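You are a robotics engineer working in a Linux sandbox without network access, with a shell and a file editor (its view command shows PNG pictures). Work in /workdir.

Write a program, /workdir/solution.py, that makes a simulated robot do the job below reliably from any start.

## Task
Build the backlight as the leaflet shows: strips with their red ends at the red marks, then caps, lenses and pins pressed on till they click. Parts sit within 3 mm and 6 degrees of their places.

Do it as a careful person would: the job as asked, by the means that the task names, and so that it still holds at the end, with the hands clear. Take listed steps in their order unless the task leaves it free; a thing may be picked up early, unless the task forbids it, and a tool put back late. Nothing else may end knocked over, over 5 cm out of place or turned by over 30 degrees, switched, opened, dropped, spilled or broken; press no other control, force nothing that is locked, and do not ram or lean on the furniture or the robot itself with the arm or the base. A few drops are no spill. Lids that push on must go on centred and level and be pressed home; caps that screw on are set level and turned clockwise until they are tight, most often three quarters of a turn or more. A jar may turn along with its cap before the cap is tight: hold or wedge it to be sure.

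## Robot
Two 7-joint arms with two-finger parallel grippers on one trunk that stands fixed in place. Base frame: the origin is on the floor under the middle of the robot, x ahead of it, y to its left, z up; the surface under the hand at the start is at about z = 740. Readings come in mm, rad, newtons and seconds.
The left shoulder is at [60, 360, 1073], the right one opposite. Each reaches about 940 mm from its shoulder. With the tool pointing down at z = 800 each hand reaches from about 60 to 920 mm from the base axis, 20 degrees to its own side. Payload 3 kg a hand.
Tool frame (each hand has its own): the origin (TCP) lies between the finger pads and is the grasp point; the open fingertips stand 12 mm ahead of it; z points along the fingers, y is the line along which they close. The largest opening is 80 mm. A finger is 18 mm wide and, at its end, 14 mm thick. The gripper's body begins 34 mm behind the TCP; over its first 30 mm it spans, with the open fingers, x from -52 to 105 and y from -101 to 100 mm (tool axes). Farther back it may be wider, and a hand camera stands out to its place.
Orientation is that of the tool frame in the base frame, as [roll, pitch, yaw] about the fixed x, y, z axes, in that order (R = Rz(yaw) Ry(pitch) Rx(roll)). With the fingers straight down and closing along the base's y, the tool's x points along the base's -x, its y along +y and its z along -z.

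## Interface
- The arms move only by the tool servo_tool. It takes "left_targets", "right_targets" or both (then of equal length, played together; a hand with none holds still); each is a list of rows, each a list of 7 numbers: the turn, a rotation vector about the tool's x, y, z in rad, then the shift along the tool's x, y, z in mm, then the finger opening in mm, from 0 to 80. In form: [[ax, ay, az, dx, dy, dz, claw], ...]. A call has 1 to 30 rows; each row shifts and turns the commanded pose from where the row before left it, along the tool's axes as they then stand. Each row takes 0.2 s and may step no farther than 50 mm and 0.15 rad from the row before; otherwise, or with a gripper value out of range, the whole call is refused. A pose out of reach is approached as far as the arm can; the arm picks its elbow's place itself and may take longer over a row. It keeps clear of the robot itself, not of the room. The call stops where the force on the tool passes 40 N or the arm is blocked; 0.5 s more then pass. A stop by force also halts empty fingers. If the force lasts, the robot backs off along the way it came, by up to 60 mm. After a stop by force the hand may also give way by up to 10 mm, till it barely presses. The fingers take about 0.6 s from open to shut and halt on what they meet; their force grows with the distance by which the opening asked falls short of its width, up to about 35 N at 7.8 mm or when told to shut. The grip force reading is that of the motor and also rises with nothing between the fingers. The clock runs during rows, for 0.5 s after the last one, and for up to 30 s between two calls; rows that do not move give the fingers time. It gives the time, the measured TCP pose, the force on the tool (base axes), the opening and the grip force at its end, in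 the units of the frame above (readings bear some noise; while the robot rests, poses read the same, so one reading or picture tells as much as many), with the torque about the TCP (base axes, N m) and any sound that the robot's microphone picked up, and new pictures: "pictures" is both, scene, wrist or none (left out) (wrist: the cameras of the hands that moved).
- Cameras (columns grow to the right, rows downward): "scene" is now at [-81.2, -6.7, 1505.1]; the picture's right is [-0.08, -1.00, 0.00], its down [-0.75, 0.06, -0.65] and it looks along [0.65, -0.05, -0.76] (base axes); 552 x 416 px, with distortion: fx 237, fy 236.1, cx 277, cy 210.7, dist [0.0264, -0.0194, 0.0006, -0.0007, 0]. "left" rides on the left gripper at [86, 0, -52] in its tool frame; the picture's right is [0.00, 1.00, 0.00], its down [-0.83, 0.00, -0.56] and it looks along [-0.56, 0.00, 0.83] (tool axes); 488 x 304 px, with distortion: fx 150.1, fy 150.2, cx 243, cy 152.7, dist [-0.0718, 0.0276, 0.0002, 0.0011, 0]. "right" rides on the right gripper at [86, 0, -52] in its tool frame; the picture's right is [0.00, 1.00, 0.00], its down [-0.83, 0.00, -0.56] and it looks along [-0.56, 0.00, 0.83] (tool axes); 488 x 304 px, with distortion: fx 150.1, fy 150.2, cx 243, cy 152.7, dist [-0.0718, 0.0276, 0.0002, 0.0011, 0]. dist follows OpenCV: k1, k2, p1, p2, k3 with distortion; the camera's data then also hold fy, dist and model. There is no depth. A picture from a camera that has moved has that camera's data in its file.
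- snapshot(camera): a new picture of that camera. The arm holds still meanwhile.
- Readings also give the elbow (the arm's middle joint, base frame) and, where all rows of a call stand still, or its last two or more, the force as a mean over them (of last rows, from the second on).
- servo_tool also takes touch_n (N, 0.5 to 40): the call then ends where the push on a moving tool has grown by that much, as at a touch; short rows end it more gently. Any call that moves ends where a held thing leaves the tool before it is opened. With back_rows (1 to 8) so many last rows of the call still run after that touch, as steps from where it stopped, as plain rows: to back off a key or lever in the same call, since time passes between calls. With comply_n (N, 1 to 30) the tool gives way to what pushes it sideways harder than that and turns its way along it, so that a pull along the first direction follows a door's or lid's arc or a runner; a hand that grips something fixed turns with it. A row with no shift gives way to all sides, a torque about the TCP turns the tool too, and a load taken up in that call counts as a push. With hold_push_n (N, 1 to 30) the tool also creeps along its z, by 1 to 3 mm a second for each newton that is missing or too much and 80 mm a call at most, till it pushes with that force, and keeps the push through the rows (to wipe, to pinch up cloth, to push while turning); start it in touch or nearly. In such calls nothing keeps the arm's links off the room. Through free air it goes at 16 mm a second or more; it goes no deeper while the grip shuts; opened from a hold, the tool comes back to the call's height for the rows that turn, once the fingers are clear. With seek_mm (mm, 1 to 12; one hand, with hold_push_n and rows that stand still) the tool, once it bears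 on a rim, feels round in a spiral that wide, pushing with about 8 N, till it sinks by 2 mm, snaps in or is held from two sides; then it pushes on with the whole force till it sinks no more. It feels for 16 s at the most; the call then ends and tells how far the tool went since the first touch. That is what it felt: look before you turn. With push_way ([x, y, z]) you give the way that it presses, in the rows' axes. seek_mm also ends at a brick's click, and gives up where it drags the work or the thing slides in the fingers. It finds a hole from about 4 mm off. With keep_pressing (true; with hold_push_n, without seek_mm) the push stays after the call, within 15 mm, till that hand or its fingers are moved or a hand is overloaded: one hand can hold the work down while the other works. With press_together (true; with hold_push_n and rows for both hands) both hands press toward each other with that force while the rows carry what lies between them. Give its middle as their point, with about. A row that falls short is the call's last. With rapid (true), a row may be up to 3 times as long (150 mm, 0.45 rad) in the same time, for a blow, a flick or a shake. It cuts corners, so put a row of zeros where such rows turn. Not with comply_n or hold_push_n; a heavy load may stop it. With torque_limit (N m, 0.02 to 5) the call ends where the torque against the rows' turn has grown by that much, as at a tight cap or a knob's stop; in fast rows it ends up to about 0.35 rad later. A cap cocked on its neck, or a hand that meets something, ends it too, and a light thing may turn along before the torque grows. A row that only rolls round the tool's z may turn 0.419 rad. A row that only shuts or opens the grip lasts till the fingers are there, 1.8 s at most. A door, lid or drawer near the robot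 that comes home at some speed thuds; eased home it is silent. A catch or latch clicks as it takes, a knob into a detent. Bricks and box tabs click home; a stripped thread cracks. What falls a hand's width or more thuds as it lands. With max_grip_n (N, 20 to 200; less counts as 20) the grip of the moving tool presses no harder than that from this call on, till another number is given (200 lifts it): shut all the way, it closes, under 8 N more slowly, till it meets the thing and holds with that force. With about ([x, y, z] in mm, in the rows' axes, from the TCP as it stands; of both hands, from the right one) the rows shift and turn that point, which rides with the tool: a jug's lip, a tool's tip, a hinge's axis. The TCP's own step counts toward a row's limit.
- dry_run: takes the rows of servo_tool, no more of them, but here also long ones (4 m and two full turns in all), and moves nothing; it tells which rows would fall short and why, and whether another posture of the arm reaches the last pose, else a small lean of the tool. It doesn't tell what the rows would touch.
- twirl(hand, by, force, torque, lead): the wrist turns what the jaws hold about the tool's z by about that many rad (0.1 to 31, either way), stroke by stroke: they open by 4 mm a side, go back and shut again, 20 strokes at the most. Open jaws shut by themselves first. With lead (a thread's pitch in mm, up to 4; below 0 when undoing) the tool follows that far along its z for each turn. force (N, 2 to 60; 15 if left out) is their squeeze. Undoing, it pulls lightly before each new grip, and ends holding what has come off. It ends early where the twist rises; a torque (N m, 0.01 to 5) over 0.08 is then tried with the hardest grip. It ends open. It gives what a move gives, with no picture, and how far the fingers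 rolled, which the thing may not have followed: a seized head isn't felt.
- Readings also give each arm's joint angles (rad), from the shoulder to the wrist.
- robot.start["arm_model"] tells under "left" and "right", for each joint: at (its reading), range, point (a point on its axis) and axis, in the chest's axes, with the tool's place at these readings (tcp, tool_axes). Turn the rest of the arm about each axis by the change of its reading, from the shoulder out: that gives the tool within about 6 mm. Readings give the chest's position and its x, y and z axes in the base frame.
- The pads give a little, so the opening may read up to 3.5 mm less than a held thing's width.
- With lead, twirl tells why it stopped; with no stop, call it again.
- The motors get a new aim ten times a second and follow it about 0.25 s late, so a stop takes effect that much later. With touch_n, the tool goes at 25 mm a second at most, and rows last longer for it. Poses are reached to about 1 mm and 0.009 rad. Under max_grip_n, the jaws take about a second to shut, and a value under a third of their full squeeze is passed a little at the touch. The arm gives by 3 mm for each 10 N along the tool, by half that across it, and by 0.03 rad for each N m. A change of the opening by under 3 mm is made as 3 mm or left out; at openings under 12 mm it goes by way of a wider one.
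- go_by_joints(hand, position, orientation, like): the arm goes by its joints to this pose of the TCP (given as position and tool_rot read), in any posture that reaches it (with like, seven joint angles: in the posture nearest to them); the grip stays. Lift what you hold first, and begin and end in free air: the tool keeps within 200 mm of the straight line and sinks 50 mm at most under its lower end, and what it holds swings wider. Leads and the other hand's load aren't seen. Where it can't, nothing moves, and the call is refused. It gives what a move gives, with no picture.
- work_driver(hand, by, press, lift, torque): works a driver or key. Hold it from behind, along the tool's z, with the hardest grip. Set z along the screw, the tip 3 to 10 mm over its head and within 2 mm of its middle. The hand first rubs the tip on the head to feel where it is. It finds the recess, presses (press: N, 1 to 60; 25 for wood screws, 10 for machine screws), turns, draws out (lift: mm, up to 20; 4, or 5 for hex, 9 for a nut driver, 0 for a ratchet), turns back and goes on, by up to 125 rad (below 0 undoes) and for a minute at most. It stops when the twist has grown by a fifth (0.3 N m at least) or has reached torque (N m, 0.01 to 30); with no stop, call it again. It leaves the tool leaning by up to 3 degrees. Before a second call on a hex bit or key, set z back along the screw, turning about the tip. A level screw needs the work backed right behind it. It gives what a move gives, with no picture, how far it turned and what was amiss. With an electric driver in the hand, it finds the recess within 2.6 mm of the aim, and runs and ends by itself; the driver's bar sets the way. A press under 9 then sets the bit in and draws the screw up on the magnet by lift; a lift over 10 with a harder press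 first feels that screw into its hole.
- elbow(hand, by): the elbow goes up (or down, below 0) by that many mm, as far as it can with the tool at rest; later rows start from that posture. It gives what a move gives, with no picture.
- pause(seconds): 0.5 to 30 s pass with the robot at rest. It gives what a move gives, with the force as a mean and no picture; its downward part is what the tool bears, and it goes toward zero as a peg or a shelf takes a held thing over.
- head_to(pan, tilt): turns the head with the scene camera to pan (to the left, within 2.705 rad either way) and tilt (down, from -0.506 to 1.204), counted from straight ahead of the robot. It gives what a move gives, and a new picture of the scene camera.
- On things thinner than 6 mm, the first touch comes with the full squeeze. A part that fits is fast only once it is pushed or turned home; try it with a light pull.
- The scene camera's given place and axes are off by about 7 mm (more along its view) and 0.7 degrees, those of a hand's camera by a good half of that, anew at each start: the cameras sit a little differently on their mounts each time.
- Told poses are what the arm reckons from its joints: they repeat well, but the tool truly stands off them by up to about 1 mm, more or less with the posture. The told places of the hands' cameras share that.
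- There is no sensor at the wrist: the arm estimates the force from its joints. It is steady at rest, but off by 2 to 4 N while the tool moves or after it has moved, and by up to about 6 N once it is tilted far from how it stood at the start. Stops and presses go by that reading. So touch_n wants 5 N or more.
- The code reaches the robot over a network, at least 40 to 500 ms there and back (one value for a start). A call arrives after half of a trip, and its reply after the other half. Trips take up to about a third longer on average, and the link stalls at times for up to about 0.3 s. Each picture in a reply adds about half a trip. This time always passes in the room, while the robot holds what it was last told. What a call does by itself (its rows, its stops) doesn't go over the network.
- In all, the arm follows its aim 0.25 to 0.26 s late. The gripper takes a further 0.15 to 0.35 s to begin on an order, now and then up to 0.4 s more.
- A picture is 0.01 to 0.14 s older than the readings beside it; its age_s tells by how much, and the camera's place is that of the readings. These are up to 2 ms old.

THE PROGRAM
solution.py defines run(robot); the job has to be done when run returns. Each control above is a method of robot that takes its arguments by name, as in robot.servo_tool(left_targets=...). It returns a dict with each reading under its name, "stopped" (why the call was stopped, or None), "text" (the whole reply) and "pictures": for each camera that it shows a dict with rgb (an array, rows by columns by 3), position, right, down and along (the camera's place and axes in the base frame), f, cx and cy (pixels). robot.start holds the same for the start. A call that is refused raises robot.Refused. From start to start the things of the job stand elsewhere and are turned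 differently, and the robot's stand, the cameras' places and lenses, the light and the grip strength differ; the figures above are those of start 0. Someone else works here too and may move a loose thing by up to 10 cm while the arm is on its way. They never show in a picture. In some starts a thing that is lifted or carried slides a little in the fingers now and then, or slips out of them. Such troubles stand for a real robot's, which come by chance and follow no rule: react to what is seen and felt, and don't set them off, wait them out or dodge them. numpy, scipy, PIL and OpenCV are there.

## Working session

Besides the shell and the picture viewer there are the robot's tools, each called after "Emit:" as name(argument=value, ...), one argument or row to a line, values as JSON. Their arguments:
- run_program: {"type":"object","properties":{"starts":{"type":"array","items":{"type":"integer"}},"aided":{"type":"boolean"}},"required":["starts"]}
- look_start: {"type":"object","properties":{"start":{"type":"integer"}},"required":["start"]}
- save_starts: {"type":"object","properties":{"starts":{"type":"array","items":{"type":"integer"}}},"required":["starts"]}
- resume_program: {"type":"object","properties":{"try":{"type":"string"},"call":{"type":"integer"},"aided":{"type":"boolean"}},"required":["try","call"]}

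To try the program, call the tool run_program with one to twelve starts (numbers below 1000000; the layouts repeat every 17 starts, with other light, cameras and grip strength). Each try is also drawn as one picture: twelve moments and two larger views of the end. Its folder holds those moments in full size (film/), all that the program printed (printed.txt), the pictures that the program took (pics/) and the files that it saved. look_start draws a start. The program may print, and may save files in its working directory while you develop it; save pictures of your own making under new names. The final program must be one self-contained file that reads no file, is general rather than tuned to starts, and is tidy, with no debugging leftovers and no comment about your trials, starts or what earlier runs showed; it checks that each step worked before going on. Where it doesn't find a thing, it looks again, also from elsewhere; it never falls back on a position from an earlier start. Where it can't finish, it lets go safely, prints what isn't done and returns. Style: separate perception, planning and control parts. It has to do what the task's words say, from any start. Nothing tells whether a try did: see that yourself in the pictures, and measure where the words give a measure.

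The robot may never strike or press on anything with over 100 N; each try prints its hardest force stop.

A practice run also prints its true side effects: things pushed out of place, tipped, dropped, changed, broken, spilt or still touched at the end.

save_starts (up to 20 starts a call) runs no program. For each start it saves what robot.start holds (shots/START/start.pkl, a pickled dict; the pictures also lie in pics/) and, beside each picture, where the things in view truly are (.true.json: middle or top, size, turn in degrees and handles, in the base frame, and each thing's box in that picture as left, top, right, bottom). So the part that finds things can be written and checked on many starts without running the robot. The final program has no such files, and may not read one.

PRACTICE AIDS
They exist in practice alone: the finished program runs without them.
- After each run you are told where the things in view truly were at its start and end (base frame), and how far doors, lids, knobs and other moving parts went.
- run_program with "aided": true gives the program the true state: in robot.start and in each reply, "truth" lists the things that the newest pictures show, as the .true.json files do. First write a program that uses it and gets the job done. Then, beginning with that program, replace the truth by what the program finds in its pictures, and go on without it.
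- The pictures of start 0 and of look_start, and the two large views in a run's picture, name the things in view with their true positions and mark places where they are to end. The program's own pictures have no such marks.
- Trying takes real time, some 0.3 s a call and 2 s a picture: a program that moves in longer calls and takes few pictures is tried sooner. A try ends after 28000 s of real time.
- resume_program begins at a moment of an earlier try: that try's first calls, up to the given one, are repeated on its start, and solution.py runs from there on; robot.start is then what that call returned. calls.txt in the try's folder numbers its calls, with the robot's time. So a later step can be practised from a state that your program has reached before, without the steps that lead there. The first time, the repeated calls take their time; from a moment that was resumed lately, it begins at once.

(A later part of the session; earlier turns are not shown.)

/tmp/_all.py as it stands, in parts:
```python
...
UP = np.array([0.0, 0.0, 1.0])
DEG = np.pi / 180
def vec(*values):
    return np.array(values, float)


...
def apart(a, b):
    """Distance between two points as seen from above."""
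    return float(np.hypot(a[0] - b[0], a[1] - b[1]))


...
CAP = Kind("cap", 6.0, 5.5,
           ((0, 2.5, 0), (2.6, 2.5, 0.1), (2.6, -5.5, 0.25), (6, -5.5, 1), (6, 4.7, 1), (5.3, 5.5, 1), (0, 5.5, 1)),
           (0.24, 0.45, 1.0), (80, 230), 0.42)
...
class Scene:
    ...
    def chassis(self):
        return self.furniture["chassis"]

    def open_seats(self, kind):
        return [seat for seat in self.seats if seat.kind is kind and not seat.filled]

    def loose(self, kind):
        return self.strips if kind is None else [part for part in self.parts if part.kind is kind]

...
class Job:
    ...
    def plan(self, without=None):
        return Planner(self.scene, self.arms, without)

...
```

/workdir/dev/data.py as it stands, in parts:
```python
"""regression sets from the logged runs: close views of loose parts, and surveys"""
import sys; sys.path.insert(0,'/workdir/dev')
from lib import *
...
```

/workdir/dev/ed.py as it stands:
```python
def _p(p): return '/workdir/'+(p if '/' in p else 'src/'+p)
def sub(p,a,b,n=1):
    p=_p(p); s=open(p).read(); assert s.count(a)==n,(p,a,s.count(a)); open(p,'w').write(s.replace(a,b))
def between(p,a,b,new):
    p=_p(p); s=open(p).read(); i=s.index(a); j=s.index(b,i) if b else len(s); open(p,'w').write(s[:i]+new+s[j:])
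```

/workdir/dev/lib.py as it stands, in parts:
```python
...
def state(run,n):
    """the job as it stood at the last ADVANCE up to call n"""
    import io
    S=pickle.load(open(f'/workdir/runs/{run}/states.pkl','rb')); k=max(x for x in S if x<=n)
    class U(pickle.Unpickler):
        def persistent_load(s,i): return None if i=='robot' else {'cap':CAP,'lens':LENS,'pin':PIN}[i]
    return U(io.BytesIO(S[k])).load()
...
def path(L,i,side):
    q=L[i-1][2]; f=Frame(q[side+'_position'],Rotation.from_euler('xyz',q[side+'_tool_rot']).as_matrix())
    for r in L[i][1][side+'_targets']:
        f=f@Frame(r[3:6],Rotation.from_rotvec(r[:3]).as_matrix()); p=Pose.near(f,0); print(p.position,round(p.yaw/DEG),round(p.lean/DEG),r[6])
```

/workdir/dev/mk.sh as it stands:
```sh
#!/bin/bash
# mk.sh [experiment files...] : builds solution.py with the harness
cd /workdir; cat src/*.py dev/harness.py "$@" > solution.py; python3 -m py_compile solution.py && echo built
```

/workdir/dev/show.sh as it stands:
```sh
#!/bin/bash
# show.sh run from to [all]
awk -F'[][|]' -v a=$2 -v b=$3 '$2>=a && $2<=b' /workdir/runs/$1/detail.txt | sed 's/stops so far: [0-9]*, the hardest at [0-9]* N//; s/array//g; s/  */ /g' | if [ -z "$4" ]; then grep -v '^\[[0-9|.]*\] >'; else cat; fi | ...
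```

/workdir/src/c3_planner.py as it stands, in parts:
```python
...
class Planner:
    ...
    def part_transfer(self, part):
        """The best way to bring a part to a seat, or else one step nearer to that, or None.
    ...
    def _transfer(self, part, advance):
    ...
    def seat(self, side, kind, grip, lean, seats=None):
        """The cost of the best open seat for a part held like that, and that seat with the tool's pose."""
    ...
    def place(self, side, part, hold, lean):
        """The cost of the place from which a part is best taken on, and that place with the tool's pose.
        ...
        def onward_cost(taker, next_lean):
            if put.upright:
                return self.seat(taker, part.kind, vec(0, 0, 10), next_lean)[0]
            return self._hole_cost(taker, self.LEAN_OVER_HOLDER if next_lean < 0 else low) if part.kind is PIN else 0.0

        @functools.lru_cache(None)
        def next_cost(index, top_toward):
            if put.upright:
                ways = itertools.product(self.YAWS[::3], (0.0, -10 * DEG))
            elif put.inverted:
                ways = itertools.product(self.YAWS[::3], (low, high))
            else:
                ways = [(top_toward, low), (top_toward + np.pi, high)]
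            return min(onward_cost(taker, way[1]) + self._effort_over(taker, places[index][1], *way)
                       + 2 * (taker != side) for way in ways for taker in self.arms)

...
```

```bash
cd /workdir; cat > /tmp/e7.py <<'EOF'
import sys; sys.path.insert(0,'/workdir/dev')
from ed import *
sub('c3_planner.py','''            if put.upright:
                return self.seat(taker, part.kind, vec(0, 0, 10), next_lean)[0]
''','''            if put.upright:
                cramped = 15 + apart(self.arms[taker].reach.shoulder, self.scene.chassis.origin) / 100
                return min(cramped, *(self.seat(taker, part.kind, z * UP, next_lean)[0] + z - 10 for z in (10, 12)))
''')
sub('c3_planner.py','ways = itertools.product(self.YAWS[::3], (0.0, -10 * DEG))','ways = itertools.product(self.YAWS[::3], vec(0, -10, 20, -20) * DEG)')
EOF
python3 /tmp/e7.py; cat > /tmp/p6.py <<'EOF'
import sys; sys.path.insert(0,'/workdir/dev')
from data import *
job=state('019_start67',199); sc=job.scene
part=sc.loose(CAP)[0]; part.yaw=-122*DEG; part.tilt=np.pi/2
pl=job.plan(part); tr=pl.part_transfer(part); t=time.time(); c,ch=pl.place(tr.side,part,tr.hold,tr.put_lean); print(c,ch,time.time()-t)
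s=sc.open_seats(CAP)[0]
for side in ('left','right'):
    print(side,[[round(pl.seat(side,CAP,vec(0,0,z),lean*DEG)[0],1) for z in (10,12)] for lean in (0,-10,10,-20,20,-30,30)])
part.centre=ch[0]+5.5*UP; part.tilt=0
pl=job.plan(part); t=time.time(); print(pl._transfer(part,True),time.time()-t)
EOF
python3 /tmp/p6.py; W=200 dev/show.sh 019_start67 440 480 | grep -v chassis | cut -c1-200 | head -30
```

```text
8.00660818578754 (array([ 520., -120.,  740.]), Pose(position=array([ 515.02, -111.38,  755.11]), yaw=np.float64(2.094395102393195), lean=np.float64(-0.8726646259971648))) 5.079494476318359
left [[inf, inf], [inf, inf], [inf, inf], [np.float64(4.9), np.float64(3.4)], [np.float64(2.8), np.float64(1.2)], [inf, np.float64(3.1)], [inf, np.float64(1.2)]]
right [[inf, inf], [inf, inf], [inf, inf], [inf, inf], [inf, inf], [inf, np.float64(11.8)], [inf, np.float64(1.3)]]
(np.float64(5.319146777164748), Transfer(side='left', pick=Pose(position=array([ 520., -120.,  760.]), yaw=np.float64(-2.220446049250313e-16), lean=0.0), hold=<_all.Frame object at 0x7f6e7151a9f0>, width=12, opening=24, put_lean=0.0, seating=True, spare=0.0)) 2.5496699810028076
[440|1186.4] SEATED 16
[440|1186.4] ADVANCE lens
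[441|1190.1] INSPECT left lens[739.4 332.3 756.1] t0 y0 q1.00 T lens d[ 1.6 -1.3 -0.1] t0 y-2.0
[442|1194.0] examine 2 lens[739.6 332.2 756.1] t0 y0 q0.98 q [1.0, 0.96] T lens d[ 1.4 -1.2 -0.1] t0 y-2.0
[443|1196.9] lower left (740,333,766.7 y-105 l10) over 0.5 xy [-0.3 -0.4] yaw 0.13 F [-2.6 1.3 1.3] CLICK
[444|1198.5] grip 16.3 [ 2. 0. 10.9] seating
[446|1205.0] lower left (774,-11,768.7 y-30 l10) over 0.6 xy [ 0.6 -0.4] yaw 0.1 F [-1.6 -1.3 2.9] 
[450|1209.2] PRESS 27 5/1@0.5 6/2@0.5 9/2@0.4 12/2@-0.5! xy [ 0.2 -0.3] op 16.3
[453|1214.0] SEATED 17
[453|1214.0] ADVANCE lens
[455|1224.0] examine 2 pin[485.6 177.5 746.4] t90 y67 q0.96 q [0.97, 0.96] T cap d[181.4 -61.5 12.6] t0 y-87.0
[455|1224.0] INSPECT left pin[485.6 177.5 746.4] t90 y67 q0.96 T cap d[181.4 -61.5 12.6] t0 y-87.0
[455|1224.0] ADVANCE lens
[457|1233.0] examine 2 pin[484. 278.7 746.4] t90 y-178 q0.97 q [0.98, 0.97] T lens d[215. -76.7 2.6] t90 y0.0
[457|1233.0] INSPECT left pin[484. 278.7 746.4] t90 y-178 q0.97 T lens d[215. -76.7 2.6] t90 y0.0
[457|1233.0] ADVANCE lens
[459|1242.6] INSPECT right gone T cap d[67.6 83.5 -5.5] t0 y12.0
[459|1242.6] ADVANCE lens
[460|1247.1] INSPECT right gone T cap d[ 11.4 187.4 -5.5] t0 y117.0
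[460|1247.1] ADVANCE lens
[461|1250.0] INSPECT right gone T cap d[ 58. 196.9 -6.6] t0 y12.0
[461|1250.0] ADVANCE lens
[461|1250.0] !! Trying again: no loose lens is in sight.
[474|1285.0] SURVEY 740.0 {'cha': (715, -6, -95), 'lea': (876, -48, 2), 'hol': (677, 271, 0), 'boa': (646, -399, 6), 'rac': (673, -270, 0)} strips 0 {'cap': 0, 'lens': 1, 'pin': 5} pin[ 586.8 -298.4 7
[474|1285.0] ADVANCE lens
[477|1309.2] examine 2 lens[697.5 203.3 749. ] t90 y-89 q0.96 q [0.98, 0.94] T lens d[ 1.5 -1.3 -0. ] t90 y0.0
[477|1309.2] INSPECT left lens[697.5 203.3 749. ] t90 y-89 q0.96 T lens d[ 1.5 -1.3 -0. ] t90 y0.0
[478|1313.8] examine 3 lens[697.7 203.5 749.2] t90 y-89 q0.95 q [0.98, 0.94, 0.92] T lens d[ 1.3 -1.5 -0.2] t90 y0.0
[479|1317.1] lower left (698,196,755.2 y91 l0) over -0.6 xy [0.8 0.3] yaw 0.02 F [-2.2 1.3 0.9] CLICK
[480|1318.8] grip 16.6 [-6.7 0. 5.4] put lean 0
```

```bash
cd /workdir; awk 'length>120{print FILENAME": "FNR": "length}' src/*.py; dev/mk.sh dev/xj.py
```

```text
built
```

Emit:
run_program(
  starts=[52,53,55,57,58,59,61,63,64,65,66,68],
  aided=true,
)

```text
start 52: the program ran to its end; ended at 813 s after 383 calls; force stops 0; side effects: none; picture: runs/020_start52/film.png
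truly, at the start (base frame, mm): backlight chassis middle [501.0, -53.0, 750.0], turned 11.0 degrees; diode strip middle [673.0, -222.0, 762.0], turned 0.0 degrees; diode strip middle [673.0, -272.0, 762.0], turned 0.0 degrees; diode strip middle [673.0, -322.0, 762.0], turned 0.0 degrees; retaining cap middle [780.0, -390.0, 745.0], turned -160.0 degrees; retaining cap middle [739.0, -506.0, 745.0], turned -44.0 degrees; retaining cap middle [676.0, -381.0, 757.0], turned -91.0 degrees; retaining cap middle [551.0, -495.0, 745.0], turned 125.0 degrees; retaining cap middle [499.0, -395.0, 745.0], turned -49.0 degrees; diode lens middle [756.0, 177.0, 756.0], turned -124.0 degrees; diode lens middle [658.0, 426.0, 744.0], turned -85.0 degrees; diode lens middle [718.0, 203.0, 756.0], turned -124.0 degrees; diode lens middle [696.0, 130.0, 749.0], turned 142.0 degrees; diode lens middle [704.0, 263.0, 756.0], turned -124.0 degrees; diode lens middle [680.0, 228.0, 756.0], turned -124.0 degrees; diode lens middle [657.0, 194.0, 756.0], turned -124.0 degrees
truly, at the end (base frame, mm): backlight chassis middle [499.0, -53.0, 750.0], turned 10.0 degrees; diode strip middle [488.0, 6.0, 755.0], turned 10.0 degrees; diode strip middle [499.0, -53.0, 755.0], turned 10.0 degrees; diode strip middle [510.0, -112.0, 755.0], turned 10.0 degrees; retaining cap middle [622.0, 30.0, 759.0], turned -39.0 degrees; retaining cap middle [394.0, -133.0, 759.0], turned 47.0 degrees; retaining cap middle [643.0, -88.0, 759.0], turned -104.0 degrees; retaining cap middle [373.0, -15.0, 759.0], turned 167.0 degrees; retaining cap middle [632.0, -29.0, 759.0], turned -52.0 degrees; retaining cap middle [383.0, -74.0, 759.0], turned -68.0 degrees; diode lens middle [488.0, 6.0, 757.0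], turned -133.0 degrees; diode lens middle [510.0, -112.0, 757.0], turned 161.0 degrees; diode lens middle [420.0, -67.0, 757.0], turned 157.0 degrees; diode lens middle [431.0, -126.0, 757.0], turned -100.0 degrees; diode lens middle [567.0, 20.0, 757.0], turned -123.0 degrees; diode lens middle [410.0, -8.0, 757.0], turned 162.0 degrees
[348|730] no loose pin is in sight.
[350|734] the right arm finds no way.
[383|813] The backlight is built.
[383|813] wall 1894 calls 383

start 53: the program ran to its end; ended at 913 s after 448 calls; force stops 1, the hardest at 41 N; side effects: none; picture: runs/020_start53/film.png
truly, at the start (base frame, mm): backlight chassis middle [694.0, -14.0, 750.0], turned 89.0 degrees; diode strip middle [673.0, -222.0, 762.0], turned 0.0 degrees; diode strip middle [673.0, -272.0, 762.0], turned 0.0 degrees; diode strip middle [673.0, -322.0, 762.0], turned 0.0 degrees; retaining cap middle [805.0, -494.0, 745.0], turned -99.0 degrees; retaining cap middle [663.0, -364.0, 757.0], turned 111.0 degrees; retaining cap middle [681.0, -462.0, 745.0], turned 157.0 degrees; retaining cap middle [622.0, -399.0, 757.0], turned -72.0 degrees; retaining cap middle [704.0, -488.0, 745.0], turned -65.0 degrees; diode lens middle [819.0, 251.0, 744.0], turned 179.0 degrees; diode lens middle [812.0, 190.0, 744.0], turned 23.0 degrees; diode lens middle [770.0, 187.0, 744.0], turned -18.0 degrees; diode lens middle [701.0, 312.0, 756.0], turned -90.0 degrees; diode lens middle [733.0, 276.0, 756.0], turned 81.0 degrees; diode lens middle [701.0, 228.0, 756.0], turned -90.0 degrees; diode lens middle [689.0, 358.0, 744.0], turned 71.0 degrees
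truly, at the end (base frame, mm): backlight chassis middle [697.0, -12.0, 750.0], turned 89.0 degrees; diode strip middle [637.0, -11.0, 755.0], turned 89.0 degrees; diode strip middle [697.0, -12.0, 755.0], turned 89.0 degrees; diode strip middle [757.0, -12.0, 755.0], turned 89.0 degrees; retaining cap middle [698.0, 123.0, 759.0], turned -37.0 degrees; retaining cap middle [636.0, -129.0, 759.0], turned -66.0 degrees; retaining cap middle [638.0, 124.0, 759.0], turned 112.0 degrees; retaining cap middle [758.0, 123.0, 759.0], turned -43.0 degrees; retaining cap middle [696.0, -130.0, 759.0], turned 109.0 degrees; retaining cap middle [756.0, -130.0, 759.0], turned 131.0 degrees; diode lens middle [696.0, -92.0, 757.0], turned 29.0 degrees; diode lens middle [636.0, -91.0, 757.0], turned 24.0 degrees; diode lens middle [697.0, -12.0, 757.0], turned -18.0 degrees; diode lens middle [757.0, -12.0, 757.0], turned -89.0 degrees; diode lens middle [698.0, 68.0, 757.0], turned 80.0 degrees; diode lens middle [637.0, -11.0, 757.0], turned -89.0 degrees
[448|913] The backlight is built.
[448|913] wall 2537 calls 448

start 55: the program ran to its end; ended at 984 s after 452 calls; force stops 1, the hardest at 40 N; side effects: none; picture: runs/020_start55/film.png
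truly, at the start (base frame, mm): backlight chassis middle [641.0, -55.0, 750.0], turned -96.0 degrees; diode strip middle [759.0, -277.0, 762.0], turned -3.0 degrees; diode strip middle [756.0, -326.0, 762.0], turned -3.0 degrees; diode strip middle [754.0, -376.0, 762.0], turned -3.0 degrees; retaining cap middle [710.0, -454.0, 757.0], turned -90.0 degrees; retaining cap middle [648.0, -458.0, 757.0], turned -77.0 degrees; retaining cap middle [598.0, -505.0, 745.0], turned -82.0 degrees; diode lens middle [849.0, 229.0, 744.0], turned 32.0 degrees; diode lens middle [803.0, 15.0, 744.0], turned -84.0 degrees; diode lens middle [731.0, 262.0, 756.0], turned 22.0 degrees; diode lens middle [751.0, 220.0, 756.0], turned -90.0 degrees; diode lens middle [751.0, 178.0, 756.0], turned -90.0 degrees; diode lens middle [655.0, 342.0, 744.0], turned 80.0 degrees; diode lens middle [705.0, 220.0, 756.0], turned -90.0 degrees; diode lens middle [688.0, 181.0, 756.0], turned 127.0 degrees; support pin middle [507.0, 190.0, 746.0], turned 108.0 degrees
truly, at the end (base frame, mm): backlight chassis middle [646.0, -53.0, 750.0], turned -95.0 degrees; diode strip middle [587.0, -48.0, 755.0], turned -95.0 degrees; diode strip middle [646.0, -53.0, 755.0], turned -95.0 degrees; diode strip middle [706.0, -58.0, 755.0], turned -95.0 degrees; retaining cap middle [574.0, -182.0, 759.0], turned -78.0 degrees; retaining cap middle [717.0, 59.0, 759.0], turned 174.0 degrees; retaining cap middle [597.0, 70.0, 759.0], turned -89.0 degrees; retaining cap middle [634.0, -187.0, 759.0], turned -41.0 degrees; retaining cap middle [657.0, 65.0, 759.0], turned -74.0 degrees; retaining cap middle [694.0, -193.0, 759.0], turned 144.0 degrees; diode lens middle [698.0, -138.0, 757.0], turned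 141.0 degrees; diode lens middle [579.0, -128.0, 757.0], turned 11.0 degrees; diode lens middle [706.0, -58.0, 757.0], turned -130.0 degrees; diode lens middle [587.0, -48.0, 757.0], turned -159.0 degrees; diode lens middle [594.0, 32.0, 757.0], turned -90.0 degrees; diode lens middle [654.0, 27.0, 757.0], turned -90.0 degrees
[320|674] no loose lens is in sight.
[452|984] The backlight is built.
[452|984] wall 2562 calls 452

start 57: the program ran to its end; ended at 1053 s after 498 calls; force stops 2, the hardest at 42 N; side effects: none; picture: runs/020_start57/film.png
truly, at the start (base frame, mm): backlight chassis middle [570.0, -6.0, 750.0], turned -28.0 degrees; diode strip middle [661.0, -217.0, 762.0], turned 2.0 degrees; diode strip middle [663.0, -267.0, 762.0], turned 2.0 degrees; diode strip middle [664.0, -317.0, 762.0], turned 2.0 degrees; retaining cap middle [681.0, -411.0, 757.0], turned 95.0 degrees; retaining cap middle [640.0, -541.0, 745.0], turned -115.0 degrees; retaining cap middle [773.0, -410.0, 745.0], turned -158.0 degrees; retaining cap middle [555.0, -381.0, 745.0], turned -51.0 degrees; retaining cap middle [509.0, -473.0, 745.0], turned 121.0 degrees; diode lens middle [796.0, 302.0, 744.0], turned -43.0 degrees; diode lens middle [815.0, 237.0, 744.0], turned -47.0 degrees; diode lens middle [799.0, 369.0, 744.0], turned 139.0 degrees; diode lens middle [701.0, 270.0, 756.0], turned -90.0 degrees; diode lens middle [701.0, 228.0, 756.0], turned -90.0 degrees; diode lens middle [622.0, 404.0, 744.0], turned 61.0 degrees; diode lens middle [655.0, 270.0, 756.0], turned -90.0 degrees
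truly, at the end (base frame, mm): backlight chassis middle [572.0, -8.0, 750.0], turned -28.0 degrees; diode strip middle [600.0, 44.0, 755.0], turned -27.0 degrees; diode strip middle [572.0, -9.0, 755.0], turned -27.0 degrees; diode strip middle [544.0, -62.0, 755.0], turned -28.0 degrees; retaining cap middle [719.0, -18.0, 759.0], turned 123.0 degrees; retaining cap middle [440.0, -7.0, 759.0], turned -39.0 degrees; retaining cap middle [664.0, -124.0, 759.0], turned -94.0 degrees; retaining cap middle [495.0, 99.0, 759.0], turned 63.0 degrees; retaining cap middle [692.0, -71.0, 759.0], turned -48.0 degrees; retaining cap middle [467.0, 46.0, 759.0], turned 120.0 degrees; diode lens middle [501.0, 28.0, 757.0], turned -140.0 degrees; diode lens middle [544.0, -62.0, 757.0], turned -49.0 degrees; diode lens middle [615.0, -99.0, 757.0], turned 179.0 degrees; diode lens middle [529.0, 81.0, 757.0], turned -70.0 degrees; diode lens middle [671.0, 7.0, 757.0], turned -90.0 degrees; diode lens middle [572.0, -9.0, 757.0], turned -137.0 degrees
[50|168] the right hand lost its load.
[359|713] the lens did not click.
[498|1052] The backlight is built.
[498|1052] wall 2905 calls 498

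start 58: the program ran to its end; ended at 913 s after 396 calls; force stops 1, the hardest at 40 N; side effects: none; picture: runs/020_start58/film.png
truly, at the start (base frame, mm): backlight chassis middle [532.0, -157.0, 750.0], turned 174.0 degrees; diode strip middle [720.0, -326.0, 762.0], turned -1.0 degrees; diode strip middle [719.0, -376.0, 762.0], turned -1.0 degrees; diode strip middle [718.0, -426.0, 762.0], turned -1.0 degrees; retaining cap middle [776.0, -504.0, 745.0], turned 76.0 degrees; retaining cap middle [672.0, -480.0, 757.0], turned -92.0 degrees; diode lens middle [819.0, 230.0, 744.0], turned 129.0 degrees; diode lens middle [734.0, 216.0, 756.0], turned 18.0 degrees; diode lens middle [748.0, 15.0, 744.0], turned -62.0 degrees; diode lens middle [681.0, 293.0, 744.0], turned -52.0 degrees; diode lens middle [692.0, 196.0, 756.0], turned -92.0 degrees; diode lens middle [691.0, 154.0, 756.0], turned -92.0 degrees; diode lens middle [666.0, 247.0, 756.0], turned -168.0 degrees; diode lens middle [640.0, 210.0, 756.0], turned 156.0 degrees; diode lens middle [685.0, 93.0, 744.0], turned -4.0 degrees; support pin middle [618.0, 274.0, 748.0], turned 59.0 degrees
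truly, at the end (base frame, mm): backlight chassis middle [531.0, -156.0, 750.0], turned 174.0 degrees; diode strip middle [537.0, -96.0, 755.0], turned 174.0 degrees; diode strip middle [531.0, -156.0, 755.0], turned 174.0 degrees; diode strip middle [525.0, -216.0, 755.0], turned 174.0 degrees; retaining cap middle [403.0, -83.0, 759.0], turned -18.0 degrees; retaining cap middle [397.0, -142.0, 759.0], turned 27.0 degrees; retaining cap middle [654.0, -109.0, 759.0], turned -105.0 degrees; retaining cap middle [391.0, -202.0, 759.0], turned -115.0 degrees; retaining cap middle [648.0, -168.0, 759.0], turned -162.0 degrees; retaining cap middle [642.0, -228.0, 759.0], turned -83.0 degrees; diode lens middle [525.0, -216.0, 757.0], turned 128.0 degrees; diode lens middle [610.0, -164.0, 757.0], turned -12.0 degrees; diode lens middle [605.0, -224.0, 757.0], turned -60.0 degrees; diode lens middle [446.0, -208.0, 757.0], turned -52.0 degrees; diode lens middle [531.0, -156.0, 757.0], turned -107.0 degrees; diode lens middle [537.0, -96.0, 757.0], turned -92.0 degrees
[137|352] no loose cap is in sight.
[291|673] no loose lens is in sight.
[396|913] The backlight is built.
[396|913] wall 2426 calls 396

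start 59: the program ran to its end; ended at 951 s after 437 calls; force stops 0; side effects: none; picture: runs/020_start59/film.png
truly, at the start (base frame, mm): backlight chassis middle [620.0, 20.0, 750.0], turned 8.0 degrees; diode strip middle [576.0, -161.0, 762.0], turned 4.0 degrees; diode strip middle [579.0, -211.0, 762.0], turned 4.0 degrees; diode strip middle [582.0, -261.0, 762.0], turned 4.0 degrees; retaining cap middle [684.0, -421.0, 745.0], turned -143.0 degrees; retaining cap middle [596.0, -358.0, 757.0], turned -123.0 degrees; retaining cap middle [586.0, -403.0, 757.0], turned 148.0 degrees; retaining cap middle [558.0, -333.0, 757.0], turned -123.0 degrees; retaining cap middle [533.0, -484.0, 745.0], turned -155.0 degrees; diode lens middle [644.0, 436.0, 744.0], turned -24.0 degrees; diode lens middle [766.0, 267.0, 756.0], turned -87.0 degrees; diode lens middle [768.0, 225.0, 756.0], turned -87.0 degrees; diode lens middle [717.0, 306.0, 756.0], turned -87.0 degrees; diode lens middle [720.0, 264.0, 756.0], turned -87.0 degrees; diode lens middle [722.0, 222.0, 756.0], turned -87.0 degrees; diode lens middle [690.0, 399.0, 744.0], turned -40.0 degrees
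truly, at the end (base frame, mm): backlight chassis middle [622.0, 20.0, 750.0], turned 9.0 degrees; diode strip middle [612.0, 78.0, 755.0], turned 9.0 degrees; diode strip middle [622.0, 20.0, 755.0], turned 9.0 degrees; diode strip middle [631.0, -40.0, 755.0], turned 9.0 degrees; retaining cap middle [505.0, 1.0, 759.0], turned -139.0 degrees; retaining cap middle [755.0, 41.0, 759.0], turned -35.0 degrees; retaining cap middle [515.0, -58.0, 759.0], turned -47.0 degrees; retaining cap middle [764.0, -18.0, 759.0], turned 147.0 degrees; retaining cap middle [496.0, 60.0, 759.0], turned -58.0 degrees; retaining cap middle [745.0, 100.0, 759.0], turned 101.0 degrees; diode lens middle [543.0, 7.0, 757.0], turned -68.0 degrees; diode lens middle [631.0, -40.0, 757.0], turned -109.0 degrees; diode lens middle [622.0, 20.0, 757.0], turned -117.0 degrees; diode lens middle [710.0, -27.0, 757.0], turned -71.0 degrees; diode lens middle [701.0, 32.0, 757.0], turned -86.0 degrees; diode lens middle [612.0, 78.0, 757.0], turned -87.0 degrees
[118|280] the fingers did not find what was seen.
[247|525] the left hand lost its load.
[437|950] The backlight is built.
[437|950] wall 2465 calls 437

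start 61: the program ran to its end; ended at 1813 s after 757 calls; force stops 2, the hardest at 40 N; side effects: none; picture: runs/020_start61/film.png
truly, at the start (base frame, mm): backlight chassis middle [654.0, 39.0, 750.0], turned -27.0 degrees; diode strip middle [694.0, -176.0, 762.0], turned -1.0 degrees; diode strip middle [693.0, -226.0, 762.0], turned -1.0 degrees; diode strip middle [691.0, -276.0, 762.0], turned -1.0 degrees; retaining cap middle [694.0, -368.0, 745.0], turned 104.0 degrees; retaining cap middle [708.0, -432.0, 745.0], turned -139.0 degrees; diode lens middle [639.0, 487.0, 744.0], turned 137.0 degrees; diode lens middle [759.0, 346.0, 756.0], turned 160.0 degrees; diode lens middle [775.0, 272.0, 756.0], turned -89.0 degrees; diode lens middle [747.0, 473.0, 744.0], turned 90.0 degrees; diode lens middle [728.0, 313.0, 756.0], turned -89.0 degrees; diode lens middle [729.0, 271.0, 756.0], turned -89.0 degrees; diode lens middle [664.0, 400.0, 744.0], turned -175.0 degrees; diode lens middle [633.0, 343.0, 756.0], turned 168.0 degrees; diode lens middle [683.0, 271.0, 756.0], turned -89.0 degrees; support pin middle [659.0, 438.0, 746.0], turned 110.0 degrees
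truly, at the end (base frame, mm): backlight chassis middle [656.0, 40.0, 750.0], turned -27.0 degrees; diode strip middle [683.0, 93.0, 755.0], turned -27.0 degrees; diode strip middle [656.0, 39.0, 755.0], turned -27.0 degrees; diode strip middle [629.0, -15.0, 755.0], turned -27.0 degrees; retaining cap middle [777.0, -21.0, 759.0], turned -98.0 degrees; retaining cap middle [750.0, -74.0, 759.0], turned 95.0 degrees; retaining cap middle [523.0, 39.0, 759.0], turned -53.0 degrees; retaining cap middle [577.0, 146.0, 759.0], turned 94.0 degrees; retaining cap middle [550.0, 92.0, 759.0], turned -180.0 degrees; retaining cap middle [803.0, 33.0, 759.0], turned 152.0 degrees; diode lens middle [558.0, 21.0, 757.0], turned 62.0 degrees; diode lens middle [629.0, -15.0, 757.0], turned 160.0 degrees; diode lens middle [754.0, 57.0, 757.0], turned -104.0 degrees; diode lens middle [701.0, -50.0, 757.0], turned 90.0 degrees; diode lens middle [656.0, 39.0, 757.0], turned -149.0 degrees; diode lens middle [683.0, 93.0, 757.0], turned -88.0 degrees
[41|166] the right hand lost its load.
[190|502] the left hand lost its load.
[357|845] the left hand lost its load.
[495|1103] the pin did not go onto its seat.
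[582|1262] the pin did not go into the holder.
[603|1342] the left hand lost its load.
[633|1440] the left hand lost its load.
[653|1512] the left hand lost its load.
[684|1620] the left hand lost its load.
[757|1813] The backlight is built.
[757|1813] wall 4697 calls 757

start 63: the program ran to its end; ended at 983 s after 474 calls; force stops 1, the hardest at 41 N; side effects: none; picture: runs/020_start63/film.png
truly, at the start (base frame, mm): backlight chassis middle [583.0, 1.0, 750.0], turned -18.0 degrees; diode strip middle [675.0, -199.0, 762.0], turned 8.0 degrees; diode strip middle [682.0, -249.0, 762.0], turned 8.0 degrees; diode strip middle [689.0, -298.0, 762.0], turned 8.0 degrees; retaining cap middle [761.0, -368.0, 757.0], turned -90.0 degrees; retaining cap middle [761.0, -408.0, 757.0], turned -90.0 degrees; retaining cap middle [491.0, -371.0, 745.0], turned -7.0 degrees; retaining cap middle [489.0, -275.0, 745.0], turned -44.0 degrees; retaining cap middle [569.0, -468.0, 745.0], turned 154.0 degrees; diode lens middle [760.0, 326.0, 756.0], turned -8.0 degrees; diode lens middle [896.0, 278.0, 744.0], turned -115.0 degrees; diode lens middle [804.0, 261.0, 744.0], turned -90.0 degrees; diode lens middle [594.0, 388.0, 744.0], turned -62.0 degrees; diode lens middle [741.0, 263.0, 756.0], turned 142.0 degrees; diode lens middle [701.0, 228.0, 756.0], turned -90.0 degrees; diode lens middle [635.0, 349.0, 744.0], turned -103.0 degrees
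truly, at the end (base frame, mm): backlight chassis middle [583.0, 0.0, 750.0], turned -18.0 degrees; diode strip middle [601.0, 56.0, 755.0], turned -18.0 degrees; diode strip middle [583.0, 0.0, 755.0], turned -18.0 degrees; diode strip middle [564.0, -57.0, 755.0], turned -18.0 degrees; retaining cap middle [729.0, 16.0, 759.0], turned -19.0 degrees; retaining cap middle [488.0, 93.0, 759.0], turned -10.0 degrees; retaining cap middle [693.0, -99.0, 759.0], turned -38.0 degrees; retaining cap middle [452.0, -21.0, 759.0], turned 16.0 degrees; retaining cap middle [711.0, -42.0, 759.0], turned -44.0 degrees; retaining cap middle [470.0, 36.0, 759.0], turned -176.0 degrees; diode lens middle [640.0, -82.0, 757.0], turned -9.0 degrees; diode lens middle [507.0, 24.0, 757.0], turned 95.0 degrees; diode lens middle [564.0, -57.0, 757.0], turned 150.0 degrees; diode lens middle [488.0, -33.0, 757.0], turned -107.0 degrees; diode lens middle [659.0, -25.0, 757.0], turned 94.0 degrees; diode lens middle [677.0, 32.0, 757.0], turned -90.0 degrees
[335|652] the lens did not click.
[474|983] The backlight is built.
[474|983] wall 2453 calls 474

start 64: the program ran to its end; ended at 862 s after 392 calls; force stops 0; side effects: none; picture: runs/020_start64/film.png
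truly, at the start (base frame, mm): backlight chassis middle [619.0, -9.0, 750.0], turned -93.0 degrees; diode strip middle [673.0, -221.0, 762.0], turned 1.0 degrees; diode strip middle [674.0, -271.0, 762.0], turned 1.0 degrees; diode strip middle [674.0, -321.0, 762.0], turned 1.0 degrees; retaining cap middle [850.0, -342.0, 745.0], turned 48.0 degrees; retaining cap middle [690.0, -537.0, 745.0], turned 60.0 degrees; retaining cap middle [772.0, -366.0, 745.0], turned 120.0 degrees; retaining cap middle [507.0, -369.0, 745.0], turned 114.0 degrees; retaining cap middle [477.0, -415.0, 745.0], turned -33.0 degrees; diode lens middle [808.0, 371.0, 744.0], turned 24.0 degrees; diode lens middle [780.0, 173.0, 744.0], turned 18.0 degrees; diode lens middle [797.0, 213.0, 744.0], turned -106.0 degrees; diode lens middle [769.0, 428.0, 744.0], turned -131.0 degrees; diode lens middle [701.0, 270.0, 756.0], turned -90.0 degrees; diode lens middle [723.0, 176.0, 744.0], turned -95.0 degrees; diode lens middle [555.0, 249.0, 744.0], turned -135.0 degrees
truly, at the end (base frame, mm): backlight chassis middle [618.0, -8.0, 750.0], turned -93.0 degrees; diode strip middle [558.0, -5.0, 755.0], turned -93.0 degrees; diode strip middle [618.0, -8.0, 755.0], turned -93.0 degrees; diode strip middle [677.0, -12.0, 755.0], turned -93.0 degrees; retaining cap middle [625.0, 109.0, 759.0], turned 32.0 degrees; retaining cap middle [610.0, -143.0, 759.0], turned 61.0 degrees; retaining cap middle [565.0, 113.0, 759.0], turned 105.0 degrees; retaining cap middle [670.0, -147.0, 759.0], turned 34.0 degrees; retaining cap middle [550.0, -140.0, 759.0], turned 162.0 degrees; retaining cap middle [685.0, 106.0, 759.0], turned -124.0 degrees; diode lens middle [673.0, -92.0, 757.0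], turned -80.0 degrees; diode lens middle [558.0, -5.0, 757.0], turned -72.0 degrees; diode lens middle [554.0, -85.0, 757.0], turned 150.0 degrees; diode lens middle [614.0, -88.0, 757.0], turned -131.0 degrees; diode lens middle [618.0, -8.0, 757.0], turned -90.0 degrees; diode lens middle [563.0, 75.0, 757.0], turned -15.0 degrees
[392|862] The backlight is built.
[392|862] wall 2165 calls 392

start 65: the program ran to its end; ended at 1096 s after 447 calls; force stops 1, the hardest at 40 N; side effects: none; picture: runs/020_start65/film.png
truly, at the start (base frame, mm): backlight chassis middle [694.0, -2.0, 750.0], turned -170.0 degrees; diode strip middle [689.0, -201.0, 762.0], turned 0.0 degrees; diode strip middle [689.0, -251.0, 762.0], turned 0.0 degrees; diode strip middle [688.0, -301.0, 762.0], turned 0.0 degrees; retaining cap middle [504.0, -367.0, 745.0], turned -1.0 degrees; retaining cap middle [579.0, -508.0, 745.0], turned -121.0 degrees; diode lens middle [846.0, 304.0, 756.0], turned 82.0 degrees; diode lens middle [824.0, 161.0, 744.0], turned -98.0 degrees; diode lens middle [801.0, 270.0, 756.0], turned -90.0 degrees; diode lens middle [802.0, 195.0, 749.0], turned -1.0 degrees; diode lens middle [763.0, 423.0, 744.0], turned -125.0 degrees; diode lens middle [745.0, 279.0, 756.0], turned -33.0 degrees; diode lens middle [764.0, 214.0, 756.0], turned -138.0 degrees; support pin middle [631.0, 395.0, 746.0], turned 1.0 degrees; support pin middle [561.0, 227.0, 746.0], turned -27.0 degrees; strip rest middle [689.0, -251.0, 749.0], turned -90.0 degrees
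truly, at the end (base frame, mm): backlight chassis middle [694.0, -3.0, 750.0], turned -170.0 degrees; diode strip middle [682.0, 56.0, 755.0], turned -169.0 degrees; diode strip middle [693.0, -3.0, 755.0], turned -169.0 degrees; diode strip middle [704.0, -62.0, 755.0], turned -170.0 degrees; retaining cap middle [810.0, 18.0, 759.0], turned -145.0 degrees; retaining cap middle [799.0, 77.0, 759.0], turned -1.0 degrees; retaining cap middle [820.0, -41.0, 759.0], turned 86.0 degrees; retaining cap middle [550.0, 31.0, 759.0], turned -105.0 degrees; retaining cap middle [561.0, -28.0, 759.0], turned -1.0 degrees; retaining cap middle [572.0, -87.0, 759.0], turned -75.0 degrees; diode lens middle [614.0, -18.0, 757.0], turned 52.0 degrees; diode lens middle [604.0, 41.0, 757.0], turned 66.0 degrees; diode lens middle [682.0, 56.0, 757.0], turned -115.0 degrees; diode lens middle [783.0, -47.0, 757.0], turned -141.0 degrees; diode lens middle [772.0, 11.0, 757.0], turned 1.0 degrees; diode lens middle [704.0, -62.0, 757.0], turned -26.0 degrees
[447|1096] The backlight is built.
[447|1096] wall 2799 calls 447

start 66: the program ran to its end; ended at 1054 s after 418 calls; force stops 1, the hardest at 40 N; side effects: none; picture: runs/020_start66/film.png
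truly, at the start (base frame, mm): backlight chassis middle [612.0, 7.0, 750.0], turned -91.0 degrees; diode strip middle [693.0, -229.0, 762.0], turned -2.0 degrees; diode strip middle [691.0, -279.0, 762.0], turned -2.0 degrees; diode strip middle [689.0, -329.0, 762.0], turned -2.0 degrees; retaining cap middle [719.0, -396.0, 757.0], turned -86.0 degrees; retaining cap middle [674.0, -399.0, 757.0], turned -86.0 degrees; retaining cap middle [560.0, -368.0, 745.0], turned 63.0 degrees; retaining cap middle [501.0, -400.0, 745.0], turned -80.0 degrees; diode lens middle [747.0, 270.0, 756.0], turned -90.0 degrees; diode lens middle [701.0, 312.0, 756.0], turned -90.0 degrees; diode lens middle [701.0, 270.0, 756.0], turned -90.0 degrees; diode lens middle [701.0, 228.0, 756.0], turned -90.0 degrees; diode lens middle [693.0, 404.0, 744.0], turned -153.0 degrees; diode lens middle [604.0, 292.0, 756.0], turned -121.0 degrees; diode lens middle [626.0, 209.0, 756.0], turned -134.0 degrees; support pin middle [412.0, 287.0, 746.0], turned 154.0 degrees
truly, at the end (base frame, mm): backlight chassis middle [615.0, 1.0, 750.0], turned -89.0 degrees; diode strip middle [555.0, 0.0, 755.0], turned -89.0 degrees; diode strip middle [615.0, 1.0, 755.0], turned -89.0 degrees; diode strip middle [675.0, 2.0, 755.0], turned -89.0 degrees; retaining cap middle [676.0, -134.0, 759.0], turned 133.0 degrees; retaining cap middle [674.0, 119.0, 759.0], turned 84.0 degrees; retaining cap middle [554.0, 118.0, 759.0], turned -69.0 degrees; retaining cap middle [616.0, -134.0, 759.0], turned -131.0 degrees; retaining cap middle [614.0, 119.0, 759.0], turned 67.0 degrees; retaining cap middle [556.0, -135.0, 759.0], turned -114.0 degrees; diode lens middle [555.0, 0.0, 757.0], turned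 157.0 degrees; diode lens middle [614.0, 81.0, 757.0], turned -89.0 degrees; diode lens middle [675.0, 2.0, 757.0], turned -103.0 degrees; diode lens middle [556.0, -80.0, 757.0], turned -135.0 degrees; diode lens middle [676.0, -78.0, 757.0], turned -149.0 degrees; diode lens middle [616.0, -79.0, 757.0], turned 166.0 degrees
[139|384] no loose cap is in sight.
[418|1054] The backlight is built.
[418|1054] wall 2800 calls 418

start 68: the program ran to its end; ended at 1831 s after 893 calls; force stops 10, the hardest at 48 N; side effects: none; picture: runs/020_start68/film.png
truly, at the start (base frame, mm): backlight chassis middle [563.0, -34.0, 750.0], turned 17.0 degrees; diode strip middle [673.0, -222.0, 762.0], turned 0.0 degrees; diode strip middle [673.0, -272.0, 762.0], turned 0.0 degrees; diode strip middle [673.0, -322.0, 762.0], turned 0.0 degrees; retaining cap middle [761.0, -405.0, 757.0], turned -107.0 degrees; retaining cap middle [805.0, -533.0, 745.0], turned -76.0 degrees; retaining cap middle [707.0, -400.0, 757.0], turned -1.0 degrees; retaining cap middle [614.0, -530.0, 745.0], turned -27.0 degrees; retaining cap middle [496.0, -370.0, 745.0], turned 28.0 degrees; retaining cap middle [562.0, -460.0, 745.0], turned -83.0 degrees; diode lens middle [690.0, 357.0, 744.0], turned -50.0 degrees; diode lens middle [791.0, 376.0, 744.0], turned -75.0 degrees; diode lens middle [805.0, 232.0, 744.0], turned 5.0 degrees; diode lens middle [746.0, 380.0, 744.0], turned 30.0 degrees; diode lens middle [701.0, 270.0, 756.0], turned -90.0 degrees; diode lens middle [701.0, 228.0, 756.0], turned -90.0 degrees
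truly, at the end (base frame, mm): backlight chassis middle [557.0, -34.0, 750.0], turned 17.0 degrees; diode strip middle [539.0, 23.0, 755.0], turned 17.0 degrees; diode strip middle [559.0, -34.0, 755.0], turned 18.0 degrees; diode strip middle [575.0, -92.0, 755.0], turned 17.0 degrees; retaining cap middle [686.0, 6.0, 759.0], turned -136.0 degrees; retaining cap middle [444.0, -70.0, 759.0], turned 61.0 degrees; retaining cap middle [668.0, 63.0, 759.0], turned -30.0 degrees; retaining cap middle [426.0, -12.0, 759.0], turned 45.0 degrees; retaining cap middle [462.0, -127.0, 759.0], turned -7.0 degrees; diode lens middle [499.0, -116.0, 757.0], turned 131.0 degrees; diode lens middle [463.0, -1.0, 757.0], turned 16.0 degrees; diode lens middle [539.0, 23.0, 757.0], turned -24.0 degrees; diode lens middle [483.0, -58.0, 757.0], turned 46.0 degrees; diode lens middle [615.0, 46.0, 757.0], turned -90.0 degrees; diode lens middle [636.0, -10.0, 757.0], turned -90.0 degrees; diode lens middle [575.0, -92.0, 757.0], turned 78.0 degrees
[247|492] the lens did not click.
[331|652] the lens did not click.
[417|821] the lens did not click.
[434|876] a pin is not where it was.
[456|955] no loose lens is in sight.
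[539|1115] the lens did not click.
[615|1266] the lens did not click.
[736|1460] the lens did not go onto its seat.
[785|1558] the lens did not click.
[893|1831] The backlight is built.
[893|1831] wall 4831 calls 893
```

```bash
cd /workdir; W=170 dev/show.sh 020_start68 195 335 | grep -v "chassis\|ADVANCE\|INSPECT" | cut -c1-170
```

```text
[196|420.9] PRESS 27 6/3@0.6 10/4@0.6 14/6@0.6 16/5@-0.3! xy [ 0.1 -1. ] op 16.6
[199|424.9] SEATED 11
[201|431.5] examine 2 lens[700.2 228.7 756.4] t0 y0 q0.97 q [0.99, 0.95] T lens d[ 0.8 -0.7 -0.4] t0 y-90.0
[202|434.3] lower left (700,229,765.9 y45 l0) over 0.3 xy [-0.6 0.1] yaw -0.1 F [-0.6 0.5 0.2] CLICK
[203|435.7] grip 16.8 [-0.4 0. 9.8] seating
[205|440.9] lower left (639,-9,767.3 y45 l0) over 0.4 xy [0.7 0.2] yaw -0.22 F [-0.4 1.4 1.9] 
[212|446.7] PRESS 27 6/2@0.3 10/4@0.2 14/4@0.1 17/5@0.1 18/2@0.1 21/4@-0.1 24/3@-0.9! xy [1.1 0.5] op 16.8
[215|450.8] SEATED 12
[217|456.7] examine 2 lens[654.2 270.7 756.5] t0 y0 q0.97 q [0.99, 0.95] T lens d[46.8 -0.7 -0.5] t0 y-90.0
[218|459.2] lower left (654,271,766.0 y45 l0) over -0.1 xy [ 0.2 -0.3] yaw 0.01 F [-1.3 -0.2 0.5] CLICK
[219|460.6] grip 16.8 [-0. 0. 9.4] seating
[221|466.2] lower left (561,-33,767.0 y45 l0) over 1.9 xy [-0. -0.4] yaw 0.18 F [-2. -0.4 -0.5] touch 
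[230|473.5] PRESS 27 4/3@2.0 7/3@2.0 11/4@1.9 14/4@1.9 18/6@1.8 21/8@1.1 23/5@0.9 25/5@0.1 28/6@-0.2 xy [-0.3 -0.5] op 17.0
[233|477.8] FROM ABOVE
[235|481.2] lower left (561,-34,773.7 y45 l0) over 2.1 xy [0.7 0.9] yaw 0.11 F [-1.6 1.4 3.5] 
[245|489.5] PRESS 45 8/3@1.9 12/3@1.8 16/5@1.8 20/6@1.7 21/5@1.7 25/7@1.7 28/5@1.7 32/6@1.6 36/6@1.6 3/3@2.0# xy [1.9 1.3] op 0.0
[247|491.9] !! Trying again: the lens did not click.
[258|519.1] SURVEY 740.5 {'cha': (561, -34, 17), 'lea': (864, -56, 6), 'hol': (677, 270, 0), 'boa': (712, -412, 163), 'rac': (673, -272, 0)} strips 0 {'cap': 0, 'lens': 6
[261|541.6] examine 2 lens[700.3 270.9 756.4] t0 y0 q0.98 q [0.99, 0.96] T lens d[ 0.7 -0.9 -0.4] t0 y-90.0
[262|544.2] lower left (700,271,765.9 y45 l0) over 0.5 xy [-0.2 -0.7] yaw -0.22 F [-1.9 -0.3 0.3] 
[263|545.6] grip 16.8 [-0.6 0. 10. ] seating
[265|550.9] lower left (619,47,767.5 y45 l0) over 1.3 xy [ 0.7 -1. ] yaw 0.18 F [-2.3 1.5 1.9] touch 
[272|556.6] PRESS 27 6/4@1.2 9/4@1.1 13/5@1.1 16/4@1.0 20/6@1.0 23/5@0.9 25/5@-0.8! xy [ 1. -0.4] op 16.8
[275|560.6] SEATED 13
[277|566.9] examine 2 lens[803.7 232.3 744.8] t0 y0 q0.95 q [0.98, 0.93] T lens d[ 1.3 -0.3 -0.8] t0 y5.0
[278|569.4] lower left (804,232,754.3 y90 l0) over -0.0 xy [ 0.3 -0.3] yaw -0.01 F [-1.6 0.8 0.1] CLICK
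[279|570.8] grip 16.5 [-0.3 0. 9.5] seating
[281|576.4] lower left (543,24,767.0 y60 l0) over 2.2 xy [-0.2 -0.4] yaw 0.08 F [-1.3 1.4 1.9] touch 
[282|577.2] PRESS 13 5/3@2.1 xy [ 0.1 -0.6] op 16.5
[288|582.0] PRESS 27 9/2@2.0 13/3@2.0 18/5@2.0 22/5@2.0 26/5@2.0 29/5@1.9 xy [ 0.2 -0.4] op 16.4
[291|585.9] SEATED 14
[293|593.0] examine 2 lens[688.9 358.3 744.6] t0 y0 q0.96 q [0.99, 0.92] T lens d[ 1.1 -1.3 -0.6] t0 y-50.0
[294|595.5] lower left (689,358,754.1 y75 l0) over -0.2 xy [-0.1 -0.1] yaw -0.02 F [-2. -0.3 -1.7] CLICK
[295|597.0] grip 16.6 [-0.1 0. 9.3] seating
[297|605.8] lower left (502,-114,767.1 y-105 l0) over 0.3 xy [ 0.5 -0.5] yaw 0.23 F [-1.6 0.5 -1.2] touch CLICK
[300|609.8] SEATED 15
[302|617.2] examine 2 lens[744.6 380.1 744.6] t0 y0 q0.98 q [0.99, 0.97] T lens d[ 1.4 -0.1 -0.6] t0 y30.0
[303|619.7] lower left (745,380,754.1 y-105 l0) over -0.3 xy [ 0.1 -0.3] yaw 0.29 F [-2.1 0.9 -0.6] CLICK
[304|621.1] grip 16.8 [0.3 0. 9.2] seating
[306|627.5] lower left (484,-57,767.3 y-135 l0) over 1.9 xy [-0. -0.1] yaw -0.08 F [-2. 1.5 1.6] touch 
[314|634.0] PRESS 27 6/4@1.9 9/2@1.9 13/4@1.8 18/6@1.8 21/4@1.7 24/6@0.7 24/4@0.0 28/4@-0.4 xy [-0.2 0.1] op 17.0
[317|638.0] FROM ABOVE
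[319|641.5] lower left (483,-56,774.2 y-135 l0) over 1.5 xy [ 0. -0.7] yaw -0.0 F [-0.2 1.6 3.7] 
[329|649.7] PRESS 45 8/3@1.4 10/3@1.3 15/5@1.3 18/4@1.2 22/6@1.2 26/3@1.2 30/6@1.1 35/8@1.0 38/6@1.0 5/4@1.2# xy [ 1.3 -0.8] op 10.0
[331|652.1] !! Trying again: the lens did not click.
```

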